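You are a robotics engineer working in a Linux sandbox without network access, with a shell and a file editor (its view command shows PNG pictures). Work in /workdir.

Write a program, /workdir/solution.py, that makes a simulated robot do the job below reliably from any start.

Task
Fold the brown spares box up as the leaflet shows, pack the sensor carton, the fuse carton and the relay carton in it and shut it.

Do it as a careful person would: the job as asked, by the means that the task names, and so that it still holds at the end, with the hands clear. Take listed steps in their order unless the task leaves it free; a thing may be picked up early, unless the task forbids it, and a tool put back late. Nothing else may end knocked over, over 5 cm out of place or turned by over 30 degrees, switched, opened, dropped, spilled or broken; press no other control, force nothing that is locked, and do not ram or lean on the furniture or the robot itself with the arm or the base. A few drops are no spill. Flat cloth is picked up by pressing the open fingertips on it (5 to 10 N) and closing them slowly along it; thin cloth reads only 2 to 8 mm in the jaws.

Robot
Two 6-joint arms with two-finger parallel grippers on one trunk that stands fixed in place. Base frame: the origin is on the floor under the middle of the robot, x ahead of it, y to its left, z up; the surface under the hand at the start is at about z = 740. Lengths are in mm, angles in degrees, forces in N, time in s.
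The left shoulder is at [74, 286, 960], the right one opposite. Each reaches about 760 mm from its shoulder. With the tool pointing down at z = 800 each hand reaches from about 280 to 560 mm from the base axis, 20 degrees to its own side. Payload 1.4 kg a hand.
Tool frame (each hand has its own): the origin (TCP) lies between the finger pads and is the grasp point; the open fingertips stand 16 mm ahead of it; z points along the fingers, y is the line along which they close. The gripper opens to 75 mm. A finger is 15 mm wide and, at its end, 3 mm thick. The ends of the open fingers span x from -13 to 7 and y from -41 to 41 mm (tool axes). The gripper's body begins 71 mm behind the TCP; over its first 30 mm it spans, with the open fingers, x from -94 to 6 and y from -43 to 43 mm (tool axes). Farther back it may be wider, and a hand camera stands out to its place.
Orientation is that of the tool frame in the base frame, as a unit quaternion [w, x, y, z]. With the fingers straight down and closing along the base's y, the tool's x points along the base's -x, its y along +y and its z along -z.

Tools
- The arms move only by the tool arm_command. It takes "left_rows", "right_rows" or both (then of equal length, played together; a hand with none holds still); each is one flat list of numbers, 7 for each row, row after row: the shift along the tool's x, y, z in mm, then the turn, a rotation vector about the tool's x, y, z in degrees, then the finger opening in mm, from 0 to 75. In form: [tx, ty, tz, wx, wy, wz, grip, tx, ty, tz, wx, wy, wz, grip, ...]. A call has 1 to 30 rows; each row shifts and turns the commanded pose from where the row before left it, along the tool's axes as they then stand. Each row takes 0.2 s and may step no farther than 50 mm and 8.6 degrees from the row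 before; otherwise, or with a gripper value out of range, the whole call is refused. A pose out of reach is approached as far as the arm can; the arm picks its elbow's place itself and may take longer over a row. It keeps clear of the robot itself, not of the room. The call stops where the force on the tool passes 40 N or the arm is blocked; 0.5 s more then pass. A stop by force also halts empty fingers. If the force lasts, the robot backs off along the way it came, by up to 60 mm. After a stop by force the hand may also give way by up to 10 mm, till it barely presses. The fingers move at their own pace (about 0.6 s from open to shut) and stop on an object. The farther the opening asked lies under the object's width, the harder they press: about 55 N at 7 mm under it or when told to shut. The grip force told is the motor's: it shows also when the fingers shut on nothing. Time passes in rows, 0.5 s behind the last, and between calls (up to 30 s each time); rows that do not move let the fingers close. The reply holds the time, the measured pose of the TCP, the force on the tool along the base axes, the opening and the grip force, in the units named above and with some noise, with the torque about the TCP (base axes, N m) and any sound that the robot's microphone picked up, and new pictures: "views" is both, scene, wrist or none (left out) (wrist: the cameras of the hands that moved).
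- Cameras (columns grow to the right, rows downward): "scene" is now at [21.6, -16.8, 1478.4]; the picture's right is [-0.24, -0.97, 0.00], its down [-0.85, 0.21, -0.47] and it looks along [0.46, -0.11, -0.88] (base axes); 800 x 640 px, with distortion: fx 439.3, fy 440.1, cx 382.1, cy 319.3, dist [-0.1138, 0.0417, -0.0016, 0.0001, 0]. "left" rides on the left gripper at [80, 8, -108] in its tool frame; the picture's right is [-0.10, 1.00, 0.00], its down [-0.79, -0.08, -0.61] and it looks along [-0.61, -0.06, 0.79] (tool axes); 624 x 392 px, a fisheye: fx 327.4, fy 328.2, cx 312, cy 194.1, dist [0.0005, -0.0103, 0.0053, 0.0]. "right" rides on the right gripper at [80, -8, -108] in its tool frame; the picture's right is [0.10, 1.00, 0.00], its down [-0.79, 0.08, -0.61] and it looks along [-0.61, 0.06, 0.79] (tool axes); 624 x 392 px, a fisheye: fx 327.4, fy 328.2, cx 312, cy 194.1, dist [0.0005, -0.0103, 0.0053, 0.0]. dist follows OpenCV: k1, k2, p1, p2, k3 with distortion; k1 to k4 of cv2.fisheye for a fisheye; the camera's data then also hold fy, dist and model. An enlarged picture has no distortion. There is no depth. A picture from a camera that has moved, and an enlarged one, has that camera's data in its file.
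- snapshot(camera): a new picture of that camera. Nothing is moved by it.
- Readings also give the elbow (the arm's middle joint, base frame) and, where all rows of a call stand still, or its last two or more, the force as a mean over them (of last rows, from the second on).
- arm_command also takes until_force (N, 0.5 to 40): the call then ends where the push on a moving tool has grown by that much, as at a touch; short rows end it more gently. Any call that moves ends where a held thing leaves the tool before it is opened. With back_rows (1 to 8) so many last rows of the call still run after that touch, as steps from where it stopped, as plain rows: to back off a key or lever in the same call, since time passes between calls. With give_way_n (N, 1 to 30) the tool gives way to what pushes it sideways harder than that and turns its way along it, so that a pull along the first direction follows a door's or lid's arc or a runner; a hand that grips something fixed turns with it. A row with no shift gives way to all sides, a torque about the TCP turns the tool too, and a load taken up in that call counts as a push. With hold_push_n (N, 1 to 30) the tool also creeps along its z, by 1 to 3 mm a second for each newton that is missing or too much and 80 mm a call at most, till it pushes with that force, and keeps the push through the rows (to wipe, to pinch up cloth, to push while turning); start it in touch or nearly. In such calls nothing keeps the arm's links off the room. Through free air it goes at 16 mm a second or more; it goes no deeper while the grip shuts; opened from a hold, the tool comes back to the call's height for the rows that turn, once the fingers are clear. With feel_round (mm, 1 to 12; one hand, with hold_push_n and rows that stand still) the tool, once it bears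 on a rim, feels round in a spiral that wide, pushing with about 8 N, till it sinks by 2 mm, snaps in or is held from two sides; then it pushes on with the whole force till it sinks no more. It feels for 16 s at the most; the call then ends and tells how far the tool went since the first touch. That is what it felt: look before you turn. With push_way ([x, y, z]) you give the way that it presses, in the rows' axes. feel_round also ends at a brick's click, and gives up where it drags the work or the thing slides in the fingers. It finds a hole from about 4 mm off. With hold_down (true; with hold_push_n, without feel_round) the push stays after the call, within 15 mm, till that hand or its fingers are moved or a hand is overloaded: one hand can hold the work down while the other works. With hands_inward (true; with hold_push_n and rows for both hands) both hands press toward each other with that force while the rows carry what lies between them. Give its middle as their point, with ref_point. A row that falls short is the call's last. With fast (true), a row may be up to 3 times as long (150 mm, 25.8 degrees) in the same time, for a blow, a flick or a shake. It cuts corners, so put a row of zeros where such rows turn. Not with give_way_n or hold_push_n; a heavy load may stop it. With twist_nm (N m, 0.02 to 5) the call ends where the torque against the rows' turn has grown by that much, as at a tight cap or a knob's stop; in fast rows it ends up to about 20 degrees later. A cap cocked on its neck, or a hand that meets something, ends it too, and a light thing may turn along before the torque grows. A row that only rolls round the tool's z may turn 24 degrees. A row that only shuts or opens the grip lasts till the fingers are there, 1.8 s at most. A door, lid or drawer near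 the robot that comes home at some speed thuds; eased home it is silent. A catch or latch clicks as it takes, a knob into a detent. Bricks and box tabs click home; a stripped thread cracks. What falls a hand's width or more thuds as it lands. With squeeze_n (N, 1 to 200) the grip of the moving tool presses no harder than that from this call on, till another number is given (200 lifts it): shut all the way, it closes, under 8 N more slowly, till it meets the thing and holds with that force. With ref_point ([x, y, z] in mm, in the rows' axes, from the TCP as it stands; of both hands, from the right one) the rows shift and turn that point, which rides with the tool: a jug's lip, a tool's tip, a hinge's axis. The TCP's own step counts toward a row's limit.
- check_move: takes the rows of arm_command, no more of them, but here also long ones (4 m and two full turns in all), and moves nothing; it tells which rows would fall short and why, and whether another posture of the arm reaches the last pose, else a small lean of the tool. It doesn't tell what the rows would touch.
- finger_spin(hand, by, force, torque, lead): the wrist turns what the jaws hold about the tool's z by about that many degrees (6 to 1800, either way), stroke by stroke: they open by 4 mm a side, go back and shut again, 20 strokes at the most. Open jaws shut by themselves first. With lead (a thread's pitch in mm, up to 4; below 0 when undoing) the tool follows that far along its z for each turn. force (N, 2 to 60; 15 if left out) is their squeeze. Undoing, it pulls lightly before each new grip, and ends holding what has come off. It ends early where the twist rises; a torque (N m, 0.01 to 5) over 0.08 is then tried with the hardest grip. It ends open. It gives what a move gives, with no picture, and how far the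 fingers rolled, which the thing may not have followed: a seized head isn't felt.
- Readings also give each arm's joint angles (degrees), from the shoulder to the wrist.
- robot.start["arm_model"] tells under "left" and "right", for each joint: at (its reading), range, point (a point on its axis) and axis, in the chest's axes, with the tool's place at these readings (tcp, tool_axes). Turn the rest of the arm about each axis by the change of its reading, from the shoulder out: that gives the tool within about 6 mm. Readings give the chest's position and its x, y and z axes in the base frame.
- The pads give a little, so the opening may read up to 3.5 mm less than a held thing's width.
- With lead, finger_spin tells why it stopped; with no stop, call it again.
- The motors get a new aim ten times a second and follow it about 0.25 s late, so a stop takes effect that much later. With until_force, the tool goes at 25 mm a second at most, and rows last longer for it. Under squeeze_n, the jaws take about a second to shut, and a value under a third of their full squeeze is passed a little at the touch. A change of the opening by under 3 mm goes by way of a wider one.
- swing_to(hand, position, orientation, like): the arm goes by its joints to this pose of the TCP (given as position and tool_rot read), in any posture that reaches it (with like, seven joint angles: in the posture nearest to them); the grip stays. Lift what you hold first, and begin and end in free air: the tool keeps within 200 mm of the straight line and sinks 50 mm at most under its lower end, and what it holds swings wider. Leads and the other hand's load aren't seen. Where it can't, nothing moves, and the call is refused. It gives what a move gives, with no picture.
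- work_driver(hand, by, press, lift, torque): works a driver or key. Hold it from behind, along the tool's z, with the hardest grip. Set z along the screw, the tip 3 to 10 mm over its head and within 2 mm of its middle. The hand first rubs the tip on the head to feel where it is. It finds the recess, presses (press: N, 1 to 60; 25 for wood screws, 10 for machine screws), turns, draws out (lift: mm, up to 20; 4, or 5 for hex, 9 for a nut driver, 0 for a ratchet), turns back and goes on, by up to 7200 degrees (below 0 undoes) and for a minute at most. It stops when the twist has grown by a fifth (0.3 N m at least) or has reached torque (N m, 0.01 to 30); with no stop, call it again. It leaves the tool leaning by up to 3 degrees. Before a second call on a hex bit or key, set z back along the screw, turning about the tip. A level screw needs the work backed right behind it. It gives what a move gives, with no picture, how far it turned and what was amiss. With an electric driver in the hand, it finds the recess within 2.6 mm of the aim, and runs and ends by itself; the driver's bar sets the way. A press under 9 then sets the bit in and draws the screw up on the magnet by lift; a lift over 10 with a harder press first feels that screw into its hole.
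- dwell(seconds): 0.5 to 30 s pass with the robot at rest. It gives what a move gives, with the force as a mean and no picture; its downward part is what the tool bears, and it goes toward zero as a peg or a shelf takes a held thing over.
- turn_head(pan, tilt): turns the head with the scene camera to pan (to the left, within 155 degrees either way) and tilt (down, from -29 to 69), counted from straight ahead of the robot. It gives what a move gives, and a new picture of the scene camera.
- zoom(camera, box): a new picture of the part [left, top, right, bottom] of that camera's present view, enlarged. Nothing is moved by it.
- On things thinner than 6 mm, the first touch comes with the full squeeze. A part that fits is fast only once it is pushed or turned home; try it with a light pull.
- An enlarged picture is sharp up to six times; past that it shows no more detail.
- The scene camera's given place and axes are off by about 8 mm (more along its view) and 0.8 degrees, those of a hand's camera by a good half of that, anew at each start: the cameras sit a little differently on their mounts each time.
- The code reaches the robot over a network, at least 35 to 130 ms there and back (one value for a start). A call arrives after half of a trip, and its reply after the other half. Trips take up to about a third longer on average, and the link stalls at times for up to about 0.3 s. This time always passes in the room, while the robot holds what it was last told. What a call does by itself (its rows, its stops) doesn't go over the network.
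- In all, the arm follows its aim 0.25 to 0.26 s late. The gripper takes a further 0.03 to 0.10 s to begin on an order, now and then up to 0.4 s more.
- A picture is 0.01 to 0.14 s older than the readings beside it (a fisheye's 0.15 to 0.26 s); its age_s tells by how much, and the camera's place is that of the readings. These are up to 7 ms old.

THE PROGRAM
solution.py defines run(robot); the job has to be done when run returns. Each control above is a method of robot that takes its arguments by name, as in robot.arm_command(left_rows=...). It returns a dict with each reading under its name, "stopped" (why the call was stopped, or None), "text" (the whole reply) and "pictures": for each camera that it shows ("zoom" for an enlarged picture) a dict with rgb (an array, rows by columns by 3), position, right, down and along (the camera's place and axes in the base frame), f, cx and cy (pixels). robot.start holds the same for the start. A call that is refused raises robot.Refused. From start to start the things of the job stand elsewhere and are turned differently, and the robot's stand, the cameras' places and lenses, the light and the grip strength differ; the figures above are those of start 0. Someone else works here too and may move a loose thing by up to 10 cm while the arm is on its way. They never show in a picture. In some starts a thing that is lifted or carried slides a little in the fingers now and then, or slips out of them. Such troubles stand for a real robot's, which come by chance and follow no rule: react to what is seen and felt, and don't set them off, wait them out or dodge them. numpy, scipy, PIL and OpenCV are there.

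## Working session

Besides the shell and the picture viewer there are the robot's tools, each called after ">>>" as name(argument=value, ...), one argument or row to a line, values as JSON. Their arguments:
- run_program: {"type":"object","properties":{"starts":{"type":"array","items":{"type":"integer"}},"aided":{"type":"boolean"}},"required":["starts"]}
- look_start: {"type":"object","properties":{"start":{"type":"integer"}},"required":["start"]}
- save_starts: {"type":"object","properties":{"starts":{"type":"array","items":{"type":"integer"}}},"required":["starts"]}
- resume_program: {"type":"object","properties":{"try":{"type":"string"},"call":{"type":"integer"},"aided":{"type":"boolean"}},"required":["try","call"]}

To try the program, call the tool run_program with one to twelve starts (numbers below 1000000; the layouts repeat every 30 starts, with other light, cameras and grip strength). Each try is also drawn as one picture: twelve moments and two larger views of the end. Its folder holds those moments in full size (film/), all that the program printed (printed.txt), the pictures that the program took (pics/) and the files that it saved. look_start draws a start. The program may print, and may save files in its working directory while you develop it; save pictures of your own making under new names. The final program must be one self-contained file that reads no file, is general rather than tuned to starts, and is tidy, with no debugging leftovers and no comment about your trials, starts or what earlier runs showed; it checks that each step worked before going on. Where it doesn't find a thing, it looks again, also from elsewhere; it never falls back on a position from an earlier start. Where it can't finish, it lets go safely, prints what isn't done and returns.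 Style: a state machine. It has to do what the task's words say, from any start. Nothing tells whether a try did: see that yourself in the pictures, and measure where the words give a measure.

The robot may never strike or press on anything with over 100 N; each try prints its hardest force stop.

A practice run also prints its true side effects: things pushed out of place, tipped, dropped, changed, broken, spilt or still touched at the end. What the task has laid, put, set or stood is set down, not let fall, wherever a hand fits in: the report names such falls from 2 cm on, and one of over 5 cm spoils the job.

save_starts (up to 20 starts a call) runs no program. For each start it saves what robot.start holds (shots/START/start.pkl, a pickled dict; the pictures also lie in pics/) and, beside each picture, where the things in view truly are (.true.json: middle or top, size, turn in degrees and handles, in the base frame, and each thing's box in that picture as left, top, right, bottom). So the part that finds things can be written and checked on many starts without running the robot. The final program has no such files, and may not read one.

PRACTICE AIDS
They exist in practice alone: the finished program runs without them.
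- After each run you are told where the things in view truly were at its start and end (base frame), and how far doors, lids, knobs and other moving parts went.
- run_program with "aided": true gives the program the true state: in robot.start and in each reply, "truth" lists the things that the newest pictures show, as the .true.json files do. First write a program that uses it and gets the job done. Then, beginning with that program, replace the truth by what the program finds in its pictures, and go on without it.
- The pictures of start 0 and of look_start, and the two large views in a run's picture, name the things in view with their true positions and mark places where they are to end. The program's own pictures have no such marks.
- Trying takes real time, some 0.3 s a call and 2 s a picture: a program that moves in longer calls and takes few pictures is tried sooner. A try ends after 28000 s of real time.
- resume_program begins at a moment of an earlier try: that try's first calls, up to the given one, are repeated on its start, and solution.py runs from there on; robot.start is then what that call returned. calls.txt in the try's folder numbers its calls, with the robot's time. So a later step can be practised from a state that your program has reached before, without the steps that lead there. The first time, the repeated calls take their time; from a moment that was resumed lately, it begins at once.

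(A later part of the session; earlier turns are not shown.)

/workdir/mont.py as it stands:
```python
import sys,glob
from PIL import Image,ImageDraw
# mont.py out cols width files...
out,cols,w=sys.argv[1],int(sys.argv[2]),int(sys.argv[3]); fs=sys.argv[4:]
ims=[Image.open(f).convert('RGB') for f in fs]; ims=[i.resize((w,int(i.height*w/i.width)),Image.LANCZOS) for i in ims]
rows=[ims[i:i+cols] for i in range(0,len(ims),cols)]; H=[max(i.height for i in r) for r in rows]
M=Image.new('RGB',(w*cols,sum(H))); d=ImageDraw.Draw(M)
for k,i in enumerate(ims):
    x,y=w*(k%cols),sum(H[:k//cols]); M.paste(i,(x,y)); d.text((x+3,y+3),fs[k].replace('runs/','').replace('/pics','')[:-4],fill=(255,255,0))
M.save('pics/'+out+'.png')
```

```bash
cd /workdir && cat p5.py
```

```text
# ------------------------------------------------------------ folding moves
# Each is written for the right hand leading, in the box frame unless it says otherwise.

HOLDER = pointing(90, 28, 0)
BACKSTOP = pointing(90, 20, 180)
BLANK_MIDDLE = 58 * Y
ROLLED = {'front': 90, 'top': 90, 'inner': 90,
          **{key: 90 for side in SIDES for key in (('side', side), ('ear', side, FRONT))}}


def press(point, axes, force, top):
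    """Come down on a point from `top` above it and press on it."""
    return ([Way(point + z * Z, axes) for z in (top, 14, 8, 3, 0)]
            + [Way(point, axes, 0, -push * Z) for push in (min(4, force), force)])


def lift_off(point, axes, top):
    return [Way(point, axes), Way(point + top * Z, axes)]


def pinch(point, axes, shut=0):
    """Come down astride a wall and grip it."""
    return ([Way(point + z * Z, axes, 40) for z in (70, 25, 0)]
            + [STILL, Way(point, axes, 20), Way(point, axes, shut), STILL])


def unpinch(point, axes, shut=0, top=70):
    return [Way(point, axes, shut), STILL, Way(point, axes, shut + 30), STILL,
            Way(point + top * Z, axes, shut + 30)]


def through(keys, steps):
    """Rows of numbers that run through the keys, changing by less than `steps` each."""
    keys = np.array(keys, float)
    return [row for start, end in zip(keys, keys[1:])
            for row in np.linspace(start, end, int(np.abs((end - start) / steps).max()) + 2)[1:]]


def plan_slide(scene, goal):
    """The blank's frames on a way to `goal` that keeps clear of other things,
    as far as one stroke of the hands can turn it."""
    start, angle = scene.box.place, wrap(goal[2] - scene.box['yaw'])
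    first, last = (apply(on_table(place), BLANK_MIDDLE) for place in (start, goal))
    room = scene.room(map(carton_solid, scene.cartons.values()))

    def frames(detour, end=1.0, count=16):
        return [on_table((*(first + (last - first) * part + 4 * part * (1 - part) * detour)[:2],
                          start[2] + angle * part)) @ frame(origin=-BLANK_MIDDLE)
                for part in np.linspace(0, end, count)]

    def cost(detour):
        lacks = [max(0, 25 - least(room, apply(step, EDGE_POINTS)),
                     scene.front + 80 - apply(step, BLANK_MIDDLE)[0]) for step in frames(detour)]
        return 2 * sum(lacks) + np.linalg.norm(detour)

    detour = min((np.array([x, y, 0]) for x in range(-80, 41, 20) for y in range(-80, 81, 20)), key=cost)
    share = 1 / max(1, abs(angle) / 100)
    length = np.linalg.norm(last - first) + 3 * np.linalg.norm(detour)
    return frames(detour, share, 3 + int(share * max(length / 12, abs(angle) / 5))), angle * share


def slide_blank(hands, scene, goal):
    """Drag the flat blank toward `goal` with a fingertip of each hand; returns where to."""
    steps, angle = plan_slide(scene, goal)
    along = np.clip(apply(np.linalg.inv(steps[len(steps) // 2]), (420, 0, TABLE))[1], -25, 15)
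    across = steps[0][:3, :3].T @ heading(-90 - angle / 2)
    drag = np.interp(abs(angle), [5, 30], [4.5, 6])
    down, slide, up = {}, {}, {}
    for side in SIDES:
        axes = pointing(0, 15, 40 * side)
        track = [apply(step, along * Y + 110 * side * across + CARD * Z) for step in steps]
        ways = [(end - start) / (np.linalg.norm(end - start) + 0.2) for start, end in zip(track, track[1:])]
        down[side] = press(track[0], axes, 9, 70)
        slide[side] = [Way(point + 12 * way, axes, 0, drag * way - 9 * Z) for point, way in zip(track[1:], ways)]
        up[side] = [Way(track[-1], axes, 0, -9 * Z)] + lift_off(track[-1], axes, 60)
    for _ in range(3):
        hands.follow(down)
        if not any([hands.correct_height(side, CARD) for side in SIDES]):
            break
    hands.follow(slide)
    hands.follow(up)
    return (*steps[-1][:2, 3], scene.box['yaw'] + angle)


def view_blank(hands, box, attempt):
    """Pictures of the flat blank from both hands in two working postures."""
    replies = []
    for point, axes in (((136, 88, 40), pointing(85, 14, 135)), ((110, 7, 40), pointing(90, 33, 180))):
        path = [Way(point + (z + 12 * attempt) * Z, axes, 75) for z in (45, 15, 0)]
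        hands.both(path + SETTLE, box.frame, views='wrist')
        replies.append(hands.reply)
    return replies


def crease_by_edge(hands, scene, side, grip, lean, force):
    """Hold the other side flat and raise the whole blank by friction on this side's edge."""
    play = hands.player(scene.box.frame, side)
    hold, axes = np.array([-120, 35, CARD]), turn(Y, lean) @ turn(X, 2) @ pointing(90)

    def pad(x, z, inward=0, down=0):
        return touching((x, 35, z), axes, grip, -grip / 2 * Y, (-inward, 0, -down))

    def arc(angle, push=force, radius=237):
        (cos, sin), lift = cos_sin(angle), min(angle / 5, 2)
        return pad(radius * cos - HALF_WIDTH, radius * sin, push * cos + lift * sin, push * sin - lift * cos)

    play([pad(SIDE_EDGE + 14, z) for z in (40, 15, 8, 3, 0)]
         + [pad(SIDE_EDGE + x, 0, push, 6) for x, push in
            ((13, 0), (9, 1), (4, 2), (0, 3), (-3, 8), (-4, 12), (-4, force))],
         [Way(hold + z * Z, HOLDER) for z in (37, 12, 0)]
         + [Way(hold, HOLDER, 0, (push, 0, -26)) for push in (0, 5)])
    play([pad(SIDE_EDGE - 4, 0, force, down) for down in span(6, 0, 1)]
         + [arc(angle) for angle in [*span(0, 3, 0.5), *span(3, 17, 0.8), *span(17, 42, 1)]])
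    raised = scene.is_tilted(side)
    descent = [arc(angle) for angle in span(42, 4, 2)] + [arc(3, 6), arc(3, 0, 250)] if raised else []
    play(descent + [pad(SIDE_EDGE + 10, 60)], [STILL] * (len(descent) - 2) + lift_off(hold, HOLDER, 40))
    return raised


def crease_from_below(hands, scene, side):
    """Hold the other side flat and raise the whole blank with a finger under this side."""
    play = hands.player(scene.box.frame, side)
    hold, axes = np.array([-120, 35, CARD]), pointing(90, 35, 180)

    def arc(angle):
        cos, sin = cos_sin(angle)
        return Way((226 * cos - HALF_WIDTH, 35, 226 * sin), axes)

    play(press((155, 35, 0), axes, 4, 30), press(hold, HOLDER, 20, 30))
    play([Way((x, 35, 0), axes, 0, -4 * Z) for x in span(155, 124, 5)]
         + [arc(angle) for angle in [0, *span(0, 6, 1), *span(6, 42, 2.5)]])
    raised = scene.is_tilted(side)
    descent = [arc(angle) for angle in span(42, 3, 4)]
    play(descent + [Way((150, 35, 8), axes), Way((160, 35, 40), axes)],
         [STILL] * len(descent) + lift_off(hold, HOLDER, 40))
    return raised


def raise_side(hands, box, side):
    """Slip a finger under a side and bend it so far over that it springs back upright."""
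    play = hands.player(box.frame, side)
    hold, flat = np.array([-15, 10, CARD]), pointing(90, 50, 180)

    def arc(angle, inward, onward):
        cos, sin = cos_sin(angle)
        return Way((HALF_WIDTH + 29 * cos + 3 * sin, 10, max(0, 1.5 + 29 * sin - 3 * cos)),
                   pointing(90, np.interp(angle, [20, 100], [50, 33]), 180), 0,
                   (-inward * cos - onward * sin, 0, onward * cos - inward * sin))

    play(press((155, 10, 0), flat, 3, 40), press(hold, HOLDER, 25, 60))
    play([Way((x, 10, 0), flat, 0, -3 * Z) for x in span(155, 132, 4)]
         + [Way((132, 10, 0), flat, 0, (-push, 0, -2)) for push in span(0, 5, 1)]
         + [arc(angle, np.interp(angle, [20, 70], [5, 0]), np.interp(angle, [4, 25], [0, 6]))
            for angle in span(0, 70, 4)])
    play([arc(angle, 0, np.interp(angle, [90, 160], [7, 20])) for angle in span(70, 160, 6)])
    hands.wait(6)
    play([arc(angle, 0, np.interp(angle, [90, 160], [0, 11])) for angle in span(160, 70, 14)]
         + [Way((130, 10, 70), None)])
    play(helper=lift_off(hold, HOLDER, 70))


def fold_ears(hands, box, side, ends, attempt):
    """Sweep ears inward with a rising fingertip, far enough that they stay square."""
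    play = hands.player(box.frame, side)
    hold = np.array([-35, 20, CARD])
    play([Way((135, 60, 80), pointing(85, 14, 135))], press(hold, HOLDER, 22, 70))
    for end in ends:
        axes, spot, top = ((pointing(85, 14, 135), 5 * X, 156) if end == BACK
                           else (pointing(225, 4, 135), -4 * X, 152))

        def arc(angle, z=None):
            (cos, sin), radius = cos_sin(angle), np.interp(angle, [0, 150], [38, 31])
            point = (105 - radius * sin + 5 * cos, end * (68.2 + radius * cos + 5 * sin),
                     z or np.interp(angle, [40, 150], [10, 25]))
            return touching(point, axes, 0, spot)

        start, top = min(box['ear', side, end] - 25, 30), top + 4 * attempt
        play([arc(start, 65), arc(start, 30), arc(start)]
             + [arc(angle) for angle in span(start, top, 9)] + [STILL] * 8)
        play([arc(angle) for angle in span(top, 60, 18)] + [arc(60, 65)])
    play([Way((130, 0, 90), pointing(120))], lift_off(hold, HOLDER, 70))


def crease_wall(hands, box, end, angle, goal):
    """Hold the front or back wall flat, tip the tray over it by a side, and set it at `goal`."""
    play = hands.player(box.frame)
    wall, axes = np.array([HALF_WIDTH, 9 - 9 * end, 18]), pointing(90, 8 + 16 * end)
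    hold, holder = np.array([-15, 94 * end - 3, CARD]), turn(X, 2 + 6 * end) @ pointing(0, 36)

    def tipped(by):
        return carried(Way(wall, axes, 0, -Z * min(by / 4, 5) * (end == BACK)),
                       about(np.array([0, HALF_DEPTH * end, CARD / 2]), -end * X, by))

    play(pinch(wall, axes), press(hold, holder, 24, 70))
    play([tipped(by) for by in span(0, angle, 3)] + [STILL] * 5)
    play(helper=lift_off(hold, holder, 20) + [Way((-70, 110 * end, 40), holder),
                                              Way((-140, 120 * end, 90), pointing(50, 20, 0))])
    play([tipped(by) for by in span(angle, 0, 4)])
    hands.follow({RIGHT: unpinch(wall, axes)}, on_table(goal))


def square_sides(hands, box, attempt):
    """Nudge both sides inward past upright."""
    axes, inner = pointing(90, 25, 180), 100 - 3 * attempt
    hands.both([Way((128, -25, 75), axes)] + [Way((x, -25, 28), axes) for x in span(130, inner, 5)]
               + [Way((inner, -25, 28), axes, 0, -push * X) for push in span(0, 4, 1)] + [STILL] * 8
               + [Way((125, -25, z), axes) for z in (28, 80)], box.frame)


def behind_inner_wall(front, bend, push, gap=0):
    """A key of the roll: the fingertip bears on an inner wall that is bent over by `bend`."""
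    inner = panel_frames({'front': front, 'top': 0.7 * bend, 'inner': 0.3 * bend})['inner']
    cos, sin = cos_sin(front + bend)
    return *apply(inner, (0, -140, -2 - gap))[1:], 48, push * sin, -push * cos


def roll_front(hands, box):
    """Push the front wall up, roll the inner wall over the ears with the opening jaws,
    squeeze the two together, and let go only when the other hand presses on their top."""
    play = hands.player(box.frame)
    hold, holder = np.array([-35, 12, CARD]), pointing(90, 28, 10)
    axes, wall = turn(Y, 18) @ pointing(180, 2, 90), np.array([35, -68, 11])
    front, bend = box['front'], box['top'] + box['inner']

    def path(*keys):
        return [touching((35, y, z), axes, grip, -grip / 2 * Y, (0, onward, -down))
                for y, z, grip, onward, down in through(keys, 3.5)]

    def begin(*keys):
        first, *rest = path(keys[0], *keys)
        play([first._replace(tip=(*first.tip[:2], 90)), first], press(hold, holder, 22, 70))
        play(rest)

    if bend < 40:
        low, level = np.clip(84 * cos_sin(front)[1] - 19, 3, 18), (-39, 44, 48, 0, 12)
        begin((-166, low, 0, 0, 0), (-140, low + 2, 0, 0, 0), (-128, 28, 0, 2, 0), (-112, 43, 0, 3, 0),
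              (-95, 56, 0, 3, 0), (-73, 65, 0, 3, 0))
        sag = np.clip(67 - hands.height(RIGHT), 0, 7)
        play(path((-73, 67 + sag, 0, 3, 0), (-63, 68 + sag, 12, 8, 1), (-54, 66 + sag, 24, 9, 4),
                  (-45, 60 + sag, 36, 7, 8), (-40, 52 + sag, 48, 3, 11), level))
    else:
        level = behind_inner_wall(86, 115, 11)
        begin(behind_inner_wall(front, bend, 0, 16), behind_inner_wall(front, bend, 2),
              behind_inner_wall(max(front, 50), bend + 4, 3), behind_inner_wall(78, bend + 10, 6), level)
    down = (-54, 15, 26, -5, 14)
    for _ in range(3):
        play(path(level, (-41, 36, 48, -2, 12), (-46, 28, 48, -4, 13), (-50, 21, 40, -5, 14), down),
             [Way(hold, holder, 0, -push * Z) for push in (19, 15)])
        if hands.height(RIGHT) < 20:
            break
        level = (-45, 42, 48, -2, 9)
        play(path(down, (-60, 24, 14, -3, 6), (-56, 38, 30, -1, 2), level))
    else:
        raise Trouble('the inner wall is caught on the ears')
    play(path(down, (-56, 11, 23, -7, 3)))
    for _ in range(4):
        play(path((-56, 11, 23, -7, 3), (-63, 11, 10, -5, 0)) + [Way(wall, axes, 0, -3 * Y)] * 5 + [Way(wall, axes)])
        if hands.opening(RIGHT) < 11:
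            break
    top = np.array([-68, -66, WALL_TOP])
    play(helper=lift_off(hold, holder, 70) + press(top, holder, 22, 35))
    play([Way(wall, axes, grip) for grip in (0, 9, 14, 20, 26, 26, 26)] + [Way(wall + 80 * Z, axes, 26)])
    play(helper=lift_off(top, holder, 50))


def seat_tabs(hands, box, attempt):
    """Press on top of the front wall so that its tabs snap into the floor; if
    that has failed, first squeeze the inner wall into line."""
    x = (0, 0, 40, -40)[attempt % 4]
    if attempt:
        wall, axes = np.array([x, -68, 10]), pointing(180, 12)
        hands.follow({RIGHT: pinch(wall, axes) + [STILL] * 4 + unpinch(wall, axes, 6)}, box.frame)
    point, axes = np.array([x, -66 + 2 * (attempt % 3), WALL_TOP]), pointing(90, 10, 180)
    hands.follow({RIGHT: press(point, axes, 25, 50) + [STILL] * 6 + lift_off(point, axes, 50)}, box.frame)


def bend_lid_tab(play, y, hold_x, pitch, strength):
    """Hold the lid down and bend the tab whose hinge lies at x = 97 up and over."""
    hold, holder = np.array([hold_x, y - 8, CARD]), turn(X, pitch / 2) @ pointing(90, 44, 0)

    def finger(x, z, lean=52, inward=0, up=0):
        axes = turn(X, np.interp(lean, [-25, 30], [pitch, 5])) @ pointing(90, lean, 180)
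        return Way((x, y, z), axes, 0, strength * np.array([-inward, 0, up]))

    def path(*keys):
        return [finger(*row) for row in through(keys, [3, 3, 6, 1, 1.5])]

    play([finger(150, 80), finger(150, 20)] + [finger(x, 9) for x in span(150, 112, 8)]
         + [finger(111, z) for z in (6, 3, 0)] + [finger(111, 0, 52, 2, -3)],
         [Way(hold + z * Z, holder) for z in (90, 60)])
    play(helper=[Way(hold + z * Z, holder, 0, -push * Z) for z, push in (
        (42, 0), (33, 0), (25, 0), (19, 2), (13, 5), (7, 8), (3, 11), (0, 14), (0, 18), (0, 22), (0, 28))])
    play(path((111, 0, 52, 2, -3), (113, 7, 52, 5, 4), (111, 15, 50, 8, 5), (106, 17, 42, 10, 3)),
         [Way(hold, holder, 0, (12 * (strength - 1) * part, 0, -28)) for part in span(0, 1, 0.08)])
    play(path((106, 17, 42, 10, 3), (100, 9, 12, 11, 0)) + [STILL] * 4)
    play([finger(104, 10, 12, 4), finger(135, 15, 12), finger(140, 90, 12)])
    play(helper=[Way(hold + z * Z, holder) for z in (0, 12, 27, 90)] + [Way((-130, y - 60, 100), holder)])


def overfold_tab(hands, play, y, pitch, last, seconds):
    """Stand one finger on the lid and close the other over the raised tab, down to `last`."""
    def jaws(z, grip, lean=-3, inward=0, down=0):
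        axes = turn(X, np.interp(lean, [-25, 30], [pitch, 5])) @ pointing(90, lean, 180)
        return touching((51, y, z), axes, grip, grip / 2 * Y, (-inward, 0, -down))

    def closing(grip):
        return jaws(3, grip, np.interp(grip, [26, 34, 42, 52, 68, 75], [-7, -18, -23, -21, -5, -3]),
                    np.interp(grip, [28, 40, 55, 72], [2, 7, 7, 2]), 28)

    play([jaws(z, 75) for z in (95, 50, 40, 30, 22, 16, 11, 7, 3)] + [jaws(3, 75, down=push) for push in (4, 28)])
    play([closing(grip) for grip in span(75, 47, 3.2)])
    play([closing(grip) for grip in span(47, last, 3.2)])
    hands.wait(seconds)
    play([jaws(3, max(last + 4, grip), lean, down=push)
          for grip, lean, push in ((28, -12, 14), (40, -17, 8), (60, -15, 0))]
         + [jaws(z, 75, -12) for z in (5, 20, 35, 90)])


def carry_by_side(hands, box, goal):
    """The left hand takes the box by its left side and sets it at `goal`."""
    wall, axes = np.array([-HALF_WIDTH, -15, 18]), turn(X, 8) @ pointing(90)
    hands.follow({LEFT: pinch(wall, axes)}, box.frame)
    hands.follow({LEFT: [Way(wall + 3 * Z, axes)] + unpinch(wall, axes)}, on_table(goal))


def carry_by_front(hands, box, goal):
    """The right hand takes the box by its front wall and slides it to `goal`."""
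    wall, axes = np.array([0, -68, 18]), pointing(180, 12)
    hands.follow({RIGHT: [Way(wall + 190 * Z, axes, 40)] + pinch(wall, axes, 2)}, box.frame)
    hands.follow({RIGHT: unpinch(wall, axes, 2, 190)}, on_table(goal))


def sideways(box, shift=0):
    """The box frame turned so that x points toward the lid."""
    return box.frame @ frame(turn(Z, 90), shift * Y)


def lid_point(angle, along, outside, back=None):
    """In the sideways frame, a point by the lid when that has turned by `angle` in all."""
    back = min(angle, 90) if back is None else back
    lid = panel_frames({'back': back, 'lid': angle - back})['lid']
    _, y, z = apply(lid, (0, LID_HINGE + along, CARD / 2 - outside))
    return np.array([y, 0, z])


def raise_lid(hands, box):
    """Lift the lid from below until the back wall stands against the ears."""
    play = hands.player(sideways(box))
    hold = np.array([-12, -20, CARD])

    def under(angle, push=2.5):
        cos, sin = cos_sin(angle)
        return Way(lid_point(angle, np.interp(angle, [20, 70], [120, 105]), 3),
                   pointing(90, np.interp(angle, [30, 120], [62, 20]), 180), 0,
                   np.array([-sin, 0, cos]) * push * (angle >= 14))

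    play([Way(point, under(0).axes) for point in ((290, 0, 90), (285, 0, 22), (260, 0, 18))] + [under(7)],
         press(hold, HOLDER, 24, 80))
    play([under(angle) for angle in span(7, 108, 3)] + [STILL] * 15)
    play([under(angle, 0) for angle in span(108, 50, 8)] + [Way((240, 0, 150), None)])
    play(helper=lift_off(hold, HOLDER, 70))


def lower_lid(hands, box):
    """Hook the gripper's sloping edge behind the lid and bring it down to the front wall."""
    play = hands.player(sideways(box))
    start, backstop = box['back'] + box['lid'], pointing(90, 35, 0)

    def hook(angle, above=0):
        lean = np.interp(angle, [70, 115, 140, 156], [-8, 2, 18, 44])
        cos, sin = cos_sin(min(48 + lean, 180 - angle))
        part = np.interp(angle, [start, max(118, start + 20)], [0, 1])
        edge = lid_point(angle, LID_LENGTH, 2, box['back'] + (90 - box['back']) * part)
        tip = edge + np.interp(angle, [130, 156], [45, 68]) * np.array([cos, 0, -sin]) + (4, 0, above)
        return Way(tip, pointing(np.interp(angle, [140, 156], [180, 100]), lean, 180), 0,
                   -4 * part * np.array([sin, 0, cos]))

    play([hook(start, 65)], [Way((-100, 0, 70), backstop), Way((-90, 0, 14), backstop)]
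         + press((-76, 0, 0), backstop, 18, 14)[2:])
    play([hook(start, above) for above in (30, 10)] + [hook(angle) for angle in span(start, 156, 3)])


def on_lid(angle, along, grip, lean, inward, down, above=0):
    """The inner fingertip on the lid; the hand leans by `lean` against the lid's normal."""
    point = lid_point(angle, along, 2, 90 - min(inward, 4)) + above * Z
    return touching(point, pointing(90, lean + angle - 180, 0), grip, -grip / 2 * Y, (inward, 0, -down))


def tucking(flap):
    """Keys of on_lid: the outer finger bends the flap in, taking it the lower the less it is folded.
    Then the hand bears down and eases its jaws, so that the flap slides off the pad behind the wall."""
    more = np.interp(flap, [58, 62], [2, 0])
    return ((159, 112 + 3.5 * more, 42, 24 + 4 * more, 0, 2), (159, 106 + 3 * more, 42, 24 + 4 * more, 1, 2),
            (160, 92 + 2 * more, 42, 27 + 4 * more, 15 - more, 4), (165, 92 + more, 42, 27 + more, 15 - more, 4),
            (177, 92, 42, 7, 15, 10), (177, 92, 48, 5, 9, 9), (177, 92, 54, 2, 2, 6), (177, 92, 64, 1, 0, 3))


# Keys of on_lid: the jaws close on the lid and the edge of a flap that has sprung back too far to be tucked.
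PINCHING = ((157, 102, 75, 32, 0, 2), (157, 85, 67, 31, 3, 2), (157, 85, 52, 47, 3, 2), (157, 85, 42, 60, 3, 2),
            *[(157, 85, 38, 64, 3, 2)] * 5, (157, 88, 55, 46, 1, 2), (157, 90, 75, 32, 0, 2), (158, 92, 75, 14, 0, 2))


def steer_flap(hands, box, keys):
    """The left hand takes the lid over from the right one, which then backs the box, and works the flap."""
    play, stop = hands.player(sideways(box)), np.array([70, -6, 0])
    play(helper=[Way((-82, 0, 2), None), Way((-125, 0, 40), None), Way((-120, 0, 135), pointing(90, 10, 0))]
         + [on_lid(*keys[0], above) for above in span(60, 0, 7)])
    play([Way((45, 0, 85), None), Way(stop + (70, 0, 70), BACKSTOP)])
    play([Way(stop + (x, 0, z), BACKSTOP) for x, z in ((50, 40), (26, 10), (16, 6), (8, 5), (0, 4), (0, 0))]
         + [Way(stop, BACKSTOP, 0, -push * Z) for push in (4, 21)])
    rows = through(keys, [1.5, 3, 4, 4, 1.5, 1.5])
    play([Way(stop, BACKSTOP, 0, (-0.5 * row[4], 0, -21)) for row in rows], [on_lid(*row) for row in rows])
    play([Way(stop + (x, 0, z), BACKSTOP) for x, z in ((0, 0), (8, 4), (50, 60))])
    play(helper=[on_lid(*keys[-1][:4], 0, 0, above) for above in (0, 10, 30, 60)]
         + [Way((-70, 0, 195), pointing(90, 10, 0), None)])


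def press_lid_home(hands, box):
    """Push down a lid whose flap is already behind the front wall, until it lies level."""
    def finger(angle, above=0):
        return touching(lid_point(angle, 104, 2) + above * Z, pointing(90, -8, 0), 40, -20 * Y, -Z)

    start, angle = min(box['back'] + box['lid'], 176), 177
    hands.follow({LEFT: [finger(start, above) for above in (60, 20, 8, 0)]}, sideways(box))
    for _ in range(5):
        hands.follow({LEFT: [finger(step) for step in span(start, angle, 1.5)] + [STILL]}, sideways(box))
        spare = hands.height(LEFT, -20 * Y) - WALL_TOP
        if spare < 0.5:
            break
        start, angle = angle, angle + min(spare + 1, 8) / 1.8
    hands.follow({LEFT: [finger(angle, above) for above in (10, 30, 70)]}, sideways(box))
    return spare < 3
```

```bash
cd /workdir && cat p6.py
```

```text
# -------------------------------------------------------- the state machine

class State(Enum):
    SURVEY = 'finding the blank and the cartons'
    CLEAR = 'making room for the work'
    PLACE = 'laying the blank in front of the robot'
    CALIBRATE = 'measuring the hands against the blank'
    CREASE_SIDES = 'creasing the sides'
    RAISE_SIDES = 'raising the sides'
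    FOLD_EARS = 'folding the ears in'
    CREASE_FRONT = 'creasing the front wall'
    ROLL_FRONT = 'raising the front wall and rolling it over the ears'
    LOCK_FRONT = 'locking the tabs'
    CREASE_BACK = 'creasing the back wall'
    FOLD_WINGS = "folding the lid's wings"
    FOLD_FLAP = "folding the lid's flap"
    RAISE_BACK = 'raising the back wall and the lid'
    PACK = 'packing the cartons'
    SHUT = 'shutting the lid'
    DONE = 'done'


FLAP_SPOT, SHUTTING_SPOT = np.array([390, 110, -91]), np.array([390, -20, -90])
EDGE_GRIPS = ((70, 8, 15), (70, 8, 15), (0, 12, 17), (0, 12, 17), (70, 6, 17), (70, 10, 13))
FRONT_FREE = dict.fromkeys(('front', 'top', 'inner'), (0, 93))
LID_LOW = {'back': (0, 36)}
LID_FREE = {'back': (0, 96), 'lid': (-6, 99)}


def side_hinges(side):
    return {('side', side): (0, 111), **{('ear', side, end): (-81, 120) for end in (BACK, FRONT)}}


class GiveUp(Exception):
    """A step has failed too often."""


class Job:
    """Each state's method returns the next state. It returns None after it has
    acted, so that the same state tests the result."""

    def __init__(self, robot):
        self.hands = Hands(robot)
        self.scene = Scene(robot, self.hands)
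        self.state, self.tries = State.SURVEY, Counter()
        self.creased, self.set_down = set(), set()
        self.lid_pressed = False
        self.pending = None

    @property
    def box(self):
        return self.scene.box

    def attempt(self, action, limit):
        """Count a try at an action; returns how many went before."""
        self.tries[action] += 1
        if self.tries[action] > limit:
            raise GiveUp
        return self.tries[action] - 1

    def expect(self, hinges=None, place=None, angles=None):
        """Note what the coming move should change, for the look that follows it."""
        box = self.box.changed(angles or {})
        box = box if place is None else box.moved(place)
        self.pending = hinges, (box if box != self.box else None)

    def is_at(self, place, distance, angle):
        offset = self.box.place - place
        return np.hypot(*offset[:2]) < distance and abs(wrap(offset[2])) < angle

    def is_packed(self, name):
        """A carton that has slipped on its way is taken up again, as long as that may still succeed."""
        return (name in self.set_down or self.tries['pack', name] > 5) and self.scene.is_in_slot(name)

    def carry(self, move, goal):
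        """Set the box elsewhere, with the hand that is not needed out of its way."""
        self.attempt(('carry', self.state), 9)
        self.expect({'back': (0, 96)}, goal)
        idle = RIGHT if move is carry_by_side else LEFT
        self.hands.player(ROBOT_FRAME, idle)([Way((300, 330, 200), pointing(90, 20, 180))])
        move(self.hands, self.box, goal)

    def survey(self):
        self.scene.survey(self.attempt('survey', 3))
        return State.CLEAR

    def clear(self):
        scene = self.scene
        if self.tries['clear']:
            scene.stand_back()
            view = scene.wide_view()
            scene.box = view.search_box(self.box)
            scene.find_cartons(CARTONS, view)
        names = [name for name, carton in scene.cartons.items() if in_the_way(scene, carton_solid(carton))]
        if not names:
            return State.PLACE
        self.attempt('clear', 12)
        name = min(names, key=lambda name: scene.cartons[name][0])
        move_carton(self.hands, scene, name, parking_place(scene, name), LIFTED)
        return None

    def place(self):
        goal, slack = self.scene.folding_spot, 1 + self.tries['slide'] / 10
        if self.tries['slide'] and self.is_at(goal, 16 * slack, 5 * slack):
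            return State.CALIBRATE
        self.attempt('slide', 10)
        self.expect()
        if not self.is_at(goal, 16, 5):
            self.expect(place=slide_blank(self.hands, self.scene, goal))
        return None

    def calibrate(self):
        before = self.box.place
        replies = view_blank(self.hands, self.box, self.attempt('calibrate', 4))
        self.scene.look()
        if not self.is_at(before, 4, 2):
            return State.PLACE
        return State.CREASE_SIDES if self.scene.calibrate(replies) == len(replies) else None

    def crease_sides(self):
        if len(self.creased) == 2:
            return State.RAISE_SIDES
        if not self.creased and not self.is_at(self.scene.folding_spot, 40, 14):
            return State.PLACE
        self.expect()
        if self.creased:
            self.attempt('crease from below', 4)
            side, = self.creased
            raised = crease_from_below(self.hands, self.scene, side)
        else:
            attempt = self.attempt('crease by edge', 10)
            side = RIGHT if attempt % 2 else LEFT
            raised = crease_by_edge(self.hands, self.scene, side, *EDGE_GRIPS[attempt % len(EDGE_GRIPS)])
        if raised:
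            self.creased.add(-side)
            self.box['side', -side] = 10
        else:
            self.creased.clear()
        return None

    def raise_sides(self):
        for side in SIDES:
            if self.box['side', side] < 78:
                self.attempt(('side', side), 4)
                self.expect(side_hinges(side), angles={
                    ('side', side): 90, ('ear', side, BACK): -35, ('ear', side, FRONT): -35})
                return raise_side(self.hands, self.box, side)
        return State.FOLD_EARS

    def fold_ears(self):
        for side in SIDES:
            ends = [end for end in (BACK, FRONT) if self.box['ear', side, end] < 68]
            if ends:
                self.expect(side_hinges(side), angles={('ear', side, end): 80 for end in ends})
                return fold_ears(self.hands, self.box, side, ends, self.attempt(('ears', side), 4))
        return State.CREASE_FRONT

    def crease_front(self):
        if self.box['front'] > 15:
            return State.ROLL_FRONT
        self.attempt('crease front', 3)
        goal = self.scene.folding_spot
        self.expect({'front': (0, 45), **side_hinges(RIGHT), **side_hinges(LEFT)}, goal, {'front': 24})
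        return crease_wall(self.hands, self.box, FRONT, 60, goal)

    def roll_front(self):
        if self.hands.clicks >= 2 or self.box['front'] > 80:
            return State.LOCK_FRONT
        if min(self.box['side', side] for side in SIDES) < 86 - self.tries['square']:
            self.expect({('side', side): (60, 111) for side in SIDES})
            return square_sides(self.hands, self.box, self.attempt('square', 6))
        if not self.is_at(self.scene.folding_spot + [12, 0, 0], 28, 12):
            return self.carry(carry_by_side, self.scene.folding_spot + [4, 0, 0])
        self.attempt('roll', 5)
        self.expect(FRONT_FREE, angles=ROLLED)
        self.hands.clicks = 0
        return roll_front(self.hands, self.box)

    def lock_front(self):
        if self.hands.clicks >= 2:
            self.box.update(ROLLED)
            return State.CREASE_BACK
        if self.box['front'] < 80:
            return State.ROLL_FRONT
        self.expect(FRONT_FREE, angles=ROLLED)
        return seat_tabs(self.hands, self.box, self.attempt('seat', 6))

    def crease_back(self):
        spot = np.array([max(345, self.scene.front + 80), self.scene.folding_spot[1], 0])
        if self.box['x'] > spot[0] + 25:
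            return self.carry(carry_by_side, spot)
        for side in SIDES:
            ear = ('ear', side, BACK)
            if self.box[ear] < 85 - self.tries[ear]:
                self.expect({ear: (0, 120), **LID_LOW})
                return fold_ears(self.hands, self.box, side, [BACK], self.attempt(ear, 4))
        if self.box['back'] > 8:
            return State.FOLD_WINGS
        goal = self.scene.wing_spot
        self.expect(LID_LOW, goal, {'back': 14})
        return crease_wall(self.hands, self.box, BACK, 38 + 4 * self.attempt('crease back', 4), goal)

    def fold_wings(self):
        for side in SIDES:
            wing = ('wing', side)
            if self.box[wing] > 86 - self.tries['overfold', side]:
                continue
            if not self.is_at(self.scene.wing_spot, 40, 12):
                return self.carry(carry_by_side, self.scene.wing_spot)
            self.expect({wing: (0, 129), **LID_LOW}, angles={wing: 80})
            play = self.hands.player(self.box.frame, side)
            if self.box[wing] > 36:
                return overfold_tab(self.hands, play, 188, 24, 24, 4 + 4 * self.attempt(('overfold', side), 4))
            self.attempt(wing, 4)
            return bend_lid_tab(play, 188, 10, 24, 1.0)
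        return State.FOLD_FLAP

    def fold_flap(self):
        if not self.is_at(FLAP_SPOT, 35, 10):
            return self.carry(carry_by_side, FLAP_SPOT)
        angle = self.box['flap']
        if angle > 59 or self.tries['overfold flap'] == 3:
            return State.RAISE_BACK
        self.expect({'flap': (0, 111), **LID_LOW}, angles={'flap': 55})
        play = self.hands.player(sideways(self.box, LID_HINGE + LID_LENGTH - LID_HALF_WIDTH))
        if angle > 36:
            return overfold_tab(self.hands, play, -15, 5, 44 - 3 * self.attempt('overfold flap', 3), 3)
        return bend_lid_tab(play, -15, 62, 5, 1.3 + 0.1 * self.attempt('flap', 4))

    def raise_back(self):
        if self.box['back'] + self.box['lid'] > 40:
            return State.PACK
        self.attempt('raise lid', 3)
        self.expect(LID_FREE, angles={'back': 46, 'lid': 10})
        return raise_lid(self.hands, self.box)

    def pack(self):
        names = [name for name in SLOTS if not self.is_packed(name)]
        if not names:
            return State.SHUT
        name, goal = names[0], np.array([385, self.scene.folding_spot[1], 0])
        if not self.is_at(goal, 300, 60):
            return self.carry(carry_by_side, goal)
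        self.scene.find_cartons([name])
        self.attempt(('pack', name), 9)
        self.expect()
        if -10 < self.scene.gap_to_box(name) < 50:
            side = LEFT if self.scene.cartons[name][1] > self.box['y'] else RIGHT
            return drag_carton(self.hands, self.scene, name, side)
        if not self.is_at(goal, 45, 15):
            return self.carry(carry_by_front, goal)
        slot = apply(self.box.frame, (SLOTS[name], 0, 0))
        self.set_down.discard(name)
        if move_carton(self.hands, self.scene, name, (*slot[:2], self.box['yaw']), OVER_WALL):
            self.set_down.add(name)
        return None

    def shut(self):
        angle = self.box['back'] + self.box['lid']
        if self.lid_pressed and angle > 174:
            return State.DONE
        self.lid_pressed = False
        if not self.is_at(SHUTTING_SPOT, *((100, 25) if angle > 163 else (35, 10))):
            return self.carry(carry_by_front, SHUTTING_SPOT)
        if angle > 163:
            self.attempt('press lid', 5)
            self.expect(LID_FREE, angles={'back': 87, 'lid': 93})
            self.lid_pressed = press_lid_home(self.hands, self.box)
            return self.hands.wait(4)
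        attempt, flap = self.attempt('shut', 9), self.box['flap']
        self.expect({**LID_FREE, 'flap': (10, 90)}, angles={'back': 87, 'lid': 86, 'flap': 88})
        lower_lid(self.hands, self.box)
        self.box.update(back=55, lid=45)
        return steer_flap(self.hands, self.box, PINCHING if attempt % 2 and flap < 60 else tucking(flap))

    def step(self):
        """Look at what the last move has done, then let the present state act."""
        try:
            if self.pending:
                self.scene.look(*self.pending)
                self.pending = None
            self.state = getattr(self, self.state.name.lower())() or self.state
        except (Trouble, self.hands.robot.Refused) as trouble:
            print(f'Trouble while {self.state.value}: {trouble}')
            self.recover()
            self.attempt(('trouble', self.state), 8)

    def recover(self):
        for _ in range(3):
            try:
                return self.hands.let_go()
            except Trouble as trouble:
                print(f'Trouble while letting go: {trouble}')
        raise GiveUp

    def run(self):
        try:
            while self.state is not State.DONE:
                self.step()
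            print('The box is folded, packed and shut.')
        except GiveUp:
            states = list(State)
            print('Not done:', '; '.join(state.value for state in states[states.index(self.state):-1]))


def run(robot):
    Job(robot).run()
```

```bash
cd /workdir && cut -c1-150 runs/110_start165/calls.txt | sed -n 50,192p; ls runs/110_start165/pics/*zoom.png
```

```text
50 131.0 s arm_command
51 132.5 s arm_command
52 132.6 s zoom
53 137.3 s arm_command
54 144.0 s arm_command
55 149.6 s arm_command
56 149.6 s zoom
57 155.7 s arm_command
58 157.5 s arm_command
59 157.5 s zoom
60 160.9 s arm_command
61 167.3 s arm_command
62 167.4 s zoom
63 171.1 s arm_command
64 172.9 s arm_command
65 172.9 s zoom
66 177.5 s arm_command
67 183.9 s arm_command
68 187.6 s arm_command
69 194.1 s dwell
70 196.7 s arm_command
71 198.6 s arm_command
72 201.2 s arm_command
73 201.2 s zoom
74 207.0 s arm_command
75 213.4 s arm_command
76 217.0 s arm_command
77 223.5 s dwell
78 226.1 s arm_command
79 228.1 s arm_command
80 230.5 s arm_command
81 230.5 s zoom
82 236.5 s arm_command
83 243.1 s arm_command
84 245.2 s arm_command
85 247.6 s arm_command
86 254.3 s arm_command
87 260.6 s arm_command
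88 263.0 s arm_command
89 267.8 s arm_command
90 270.3 s arm_command
91 270.3 s zoom
92 275.9 s arm_command
93 282.6 s arm_command
94 284.7 s arm_command
95 287.1 s arm_command
96 293.8 s arm_command
97 300.1 s arm_command
98 302.5 s arm_command
99 307.3 s arm_command
100 309.6 s arm_command
101 309.6 s zoom
102 315.4 s arm_command
103 322.0 s arm_command
104 323.5 s arm_command
105 326.2 s arm_command
106 328.8 s arm_command
107 331.2 s arm_command
108 331.2 s zoom
109 337.0 s arm_command
110 343.6 s arm_command
111 344.8 s arm_command
112 347.2 s arm_command
113 349.8 s arm_command
114 352.2 s arm_command
115 352.2 s zoom
116 358.1 s arm_command
117 364.7 s arm_command
118 365.7 s arm_command
119 368.1 s arm_command
120 370.6 s arm_command
121 373.0 s arm_command
122 373.0 s zoom
123 380.7 s arm_command
124 386.3 s arm_command
125 390.1 s arm_command
126 393.6 s arm_command
127 396.0 s arm_command
128 398.2 s arm_command
129 398.2 s zoom
130 407.7 s arm_command
131 409.1 s arm_command
132 409.1 s zoom
133 415.3 s arm_command
134 421.7 s arm_command
135 426.1 s arm_command
136 429.5 s arm_command
137 430.9 s arm_command
138 433.4 s arm_command
139 437.4 s arm_command
140 440.4 s arm_command
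141 442.0 s arm_command
142 445.7 s arm_command
143 445.8 s zoom
144 448.3 s arm_command
145 452.0 s arm_command
146 454.6 s arm_command
147 456.2 s arm_command
148 456.2 s zoom
149 462.5 s arm_command
150 466.1 s arm_command
151 469.1 s arm_command
152 472.7 s arm_command
153 475.9 s arm_command
154 479.6 s arm_command
155 483.4 s arm_command
156 487.0 s arm_command
157 489.6 s arm_command
158 493.4 s arm_command
159 493.4 s zoom
160 500.4 s arm_command
161 503.9 s arm_command
162 506.8 s arm_command
163 510.4 s arm_command
164 514.3 s arm_command
165 517.9 s arm_command
166 521.6 s arm_command
167 525.2 s arm_command
168 527.9 s arm_command
169 531.7 s arm_command
170 531.8 s zoom
171 538.9 s arm_command
172 542.1 s arm_command
173 545.1 s arm_command
174 548.7 s arm_command
175 552.4 s arm_command
176 556.1 s arm_command
177 559.9 s arm_command
178 563.5 s arm_command
179 566.0 s arm_command
180 569.8 s arm_command
181 569.9 s zoom
182 576.8 s arm_command
183 580.2 s arm_command
184 583.7 s arm_command
185 587.3 s arm_command
186 590.5 s arm_command
187 594.1 s arm_command
188 597.8 s arm_command
189 601.4 s arm_command
190 604.0 s arm_command
191 607.8 s arm_command
192 607.8 s zoom
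runs/110_start165/pics/056_zoom.png
runs/110_start165/pics/061_zoom.png
runs/110_start165/pics/067_zoom.png
runs/110_start165/pics/071_zoom.png
runs/110_start165/pics/076_zoom.png
runs/110_start165/pics/080_zoom.png
runs/110_start165/pics/084_zoom.png
runs/110_start165/pics/087_zoom.png
runs/110_start165/pics/098_zoom.png
runs/110_start165/pics/108_zoom.png
runs/110_start165/pics/120_zoom.png
runs/110_start165/pics/133_zoom.png
runs/110_start165/pics/141_zoom.png
runs/110_start165/pics/149_zoom.png
runs/110_start165/pics/157_zoom.png
runs/110_start165/pics/165_zoom.png
runs/110_start165/pics/169_zoom.png
runs/110_start165/pics/181_zoom.png
runs/110_start165/pics/187_zoom.png
runs/110_start165/pics/199_zoom.png
runs/110_start165/pics/211_zoom.png
runs/110_start165/pics/224_zoom.png
runs/110_start165/pics/236_zoom.png
```

View /workdir/runs/110_start165/film.png

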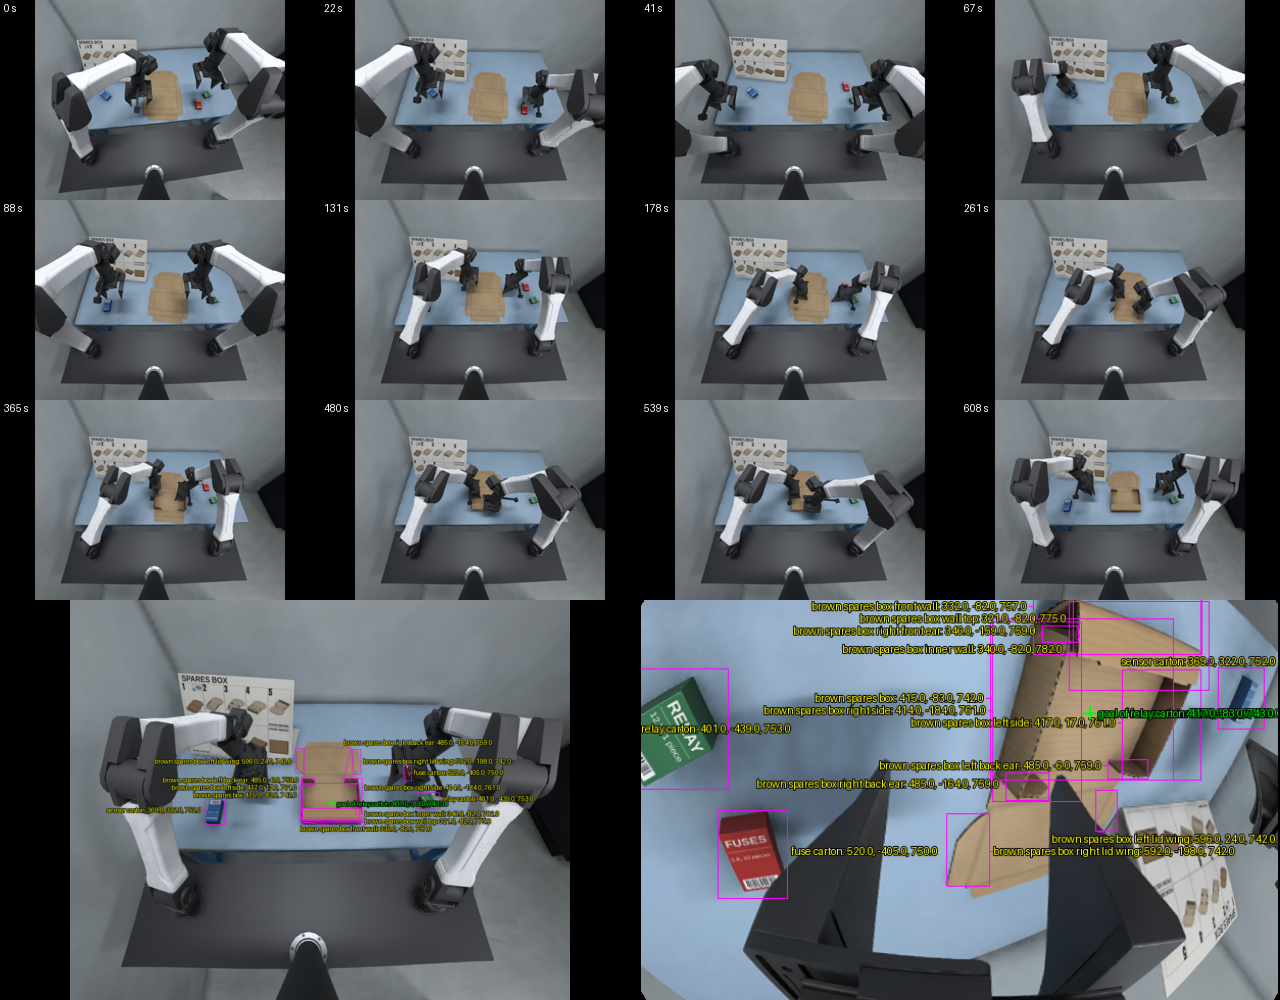

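```bash
cd /workdir && P=runs/110_start165/pics; python mont.py a 3 560 $P/133_zoom.png $P/141_zoom.png $P/149_zoom.png $P/157_zoom.png $P/165_zoom.png $P/169_zoom.png $P/181_zoom.png $P/187_zoom.png $P/199_zoom.png
```

```text
(no output)
```

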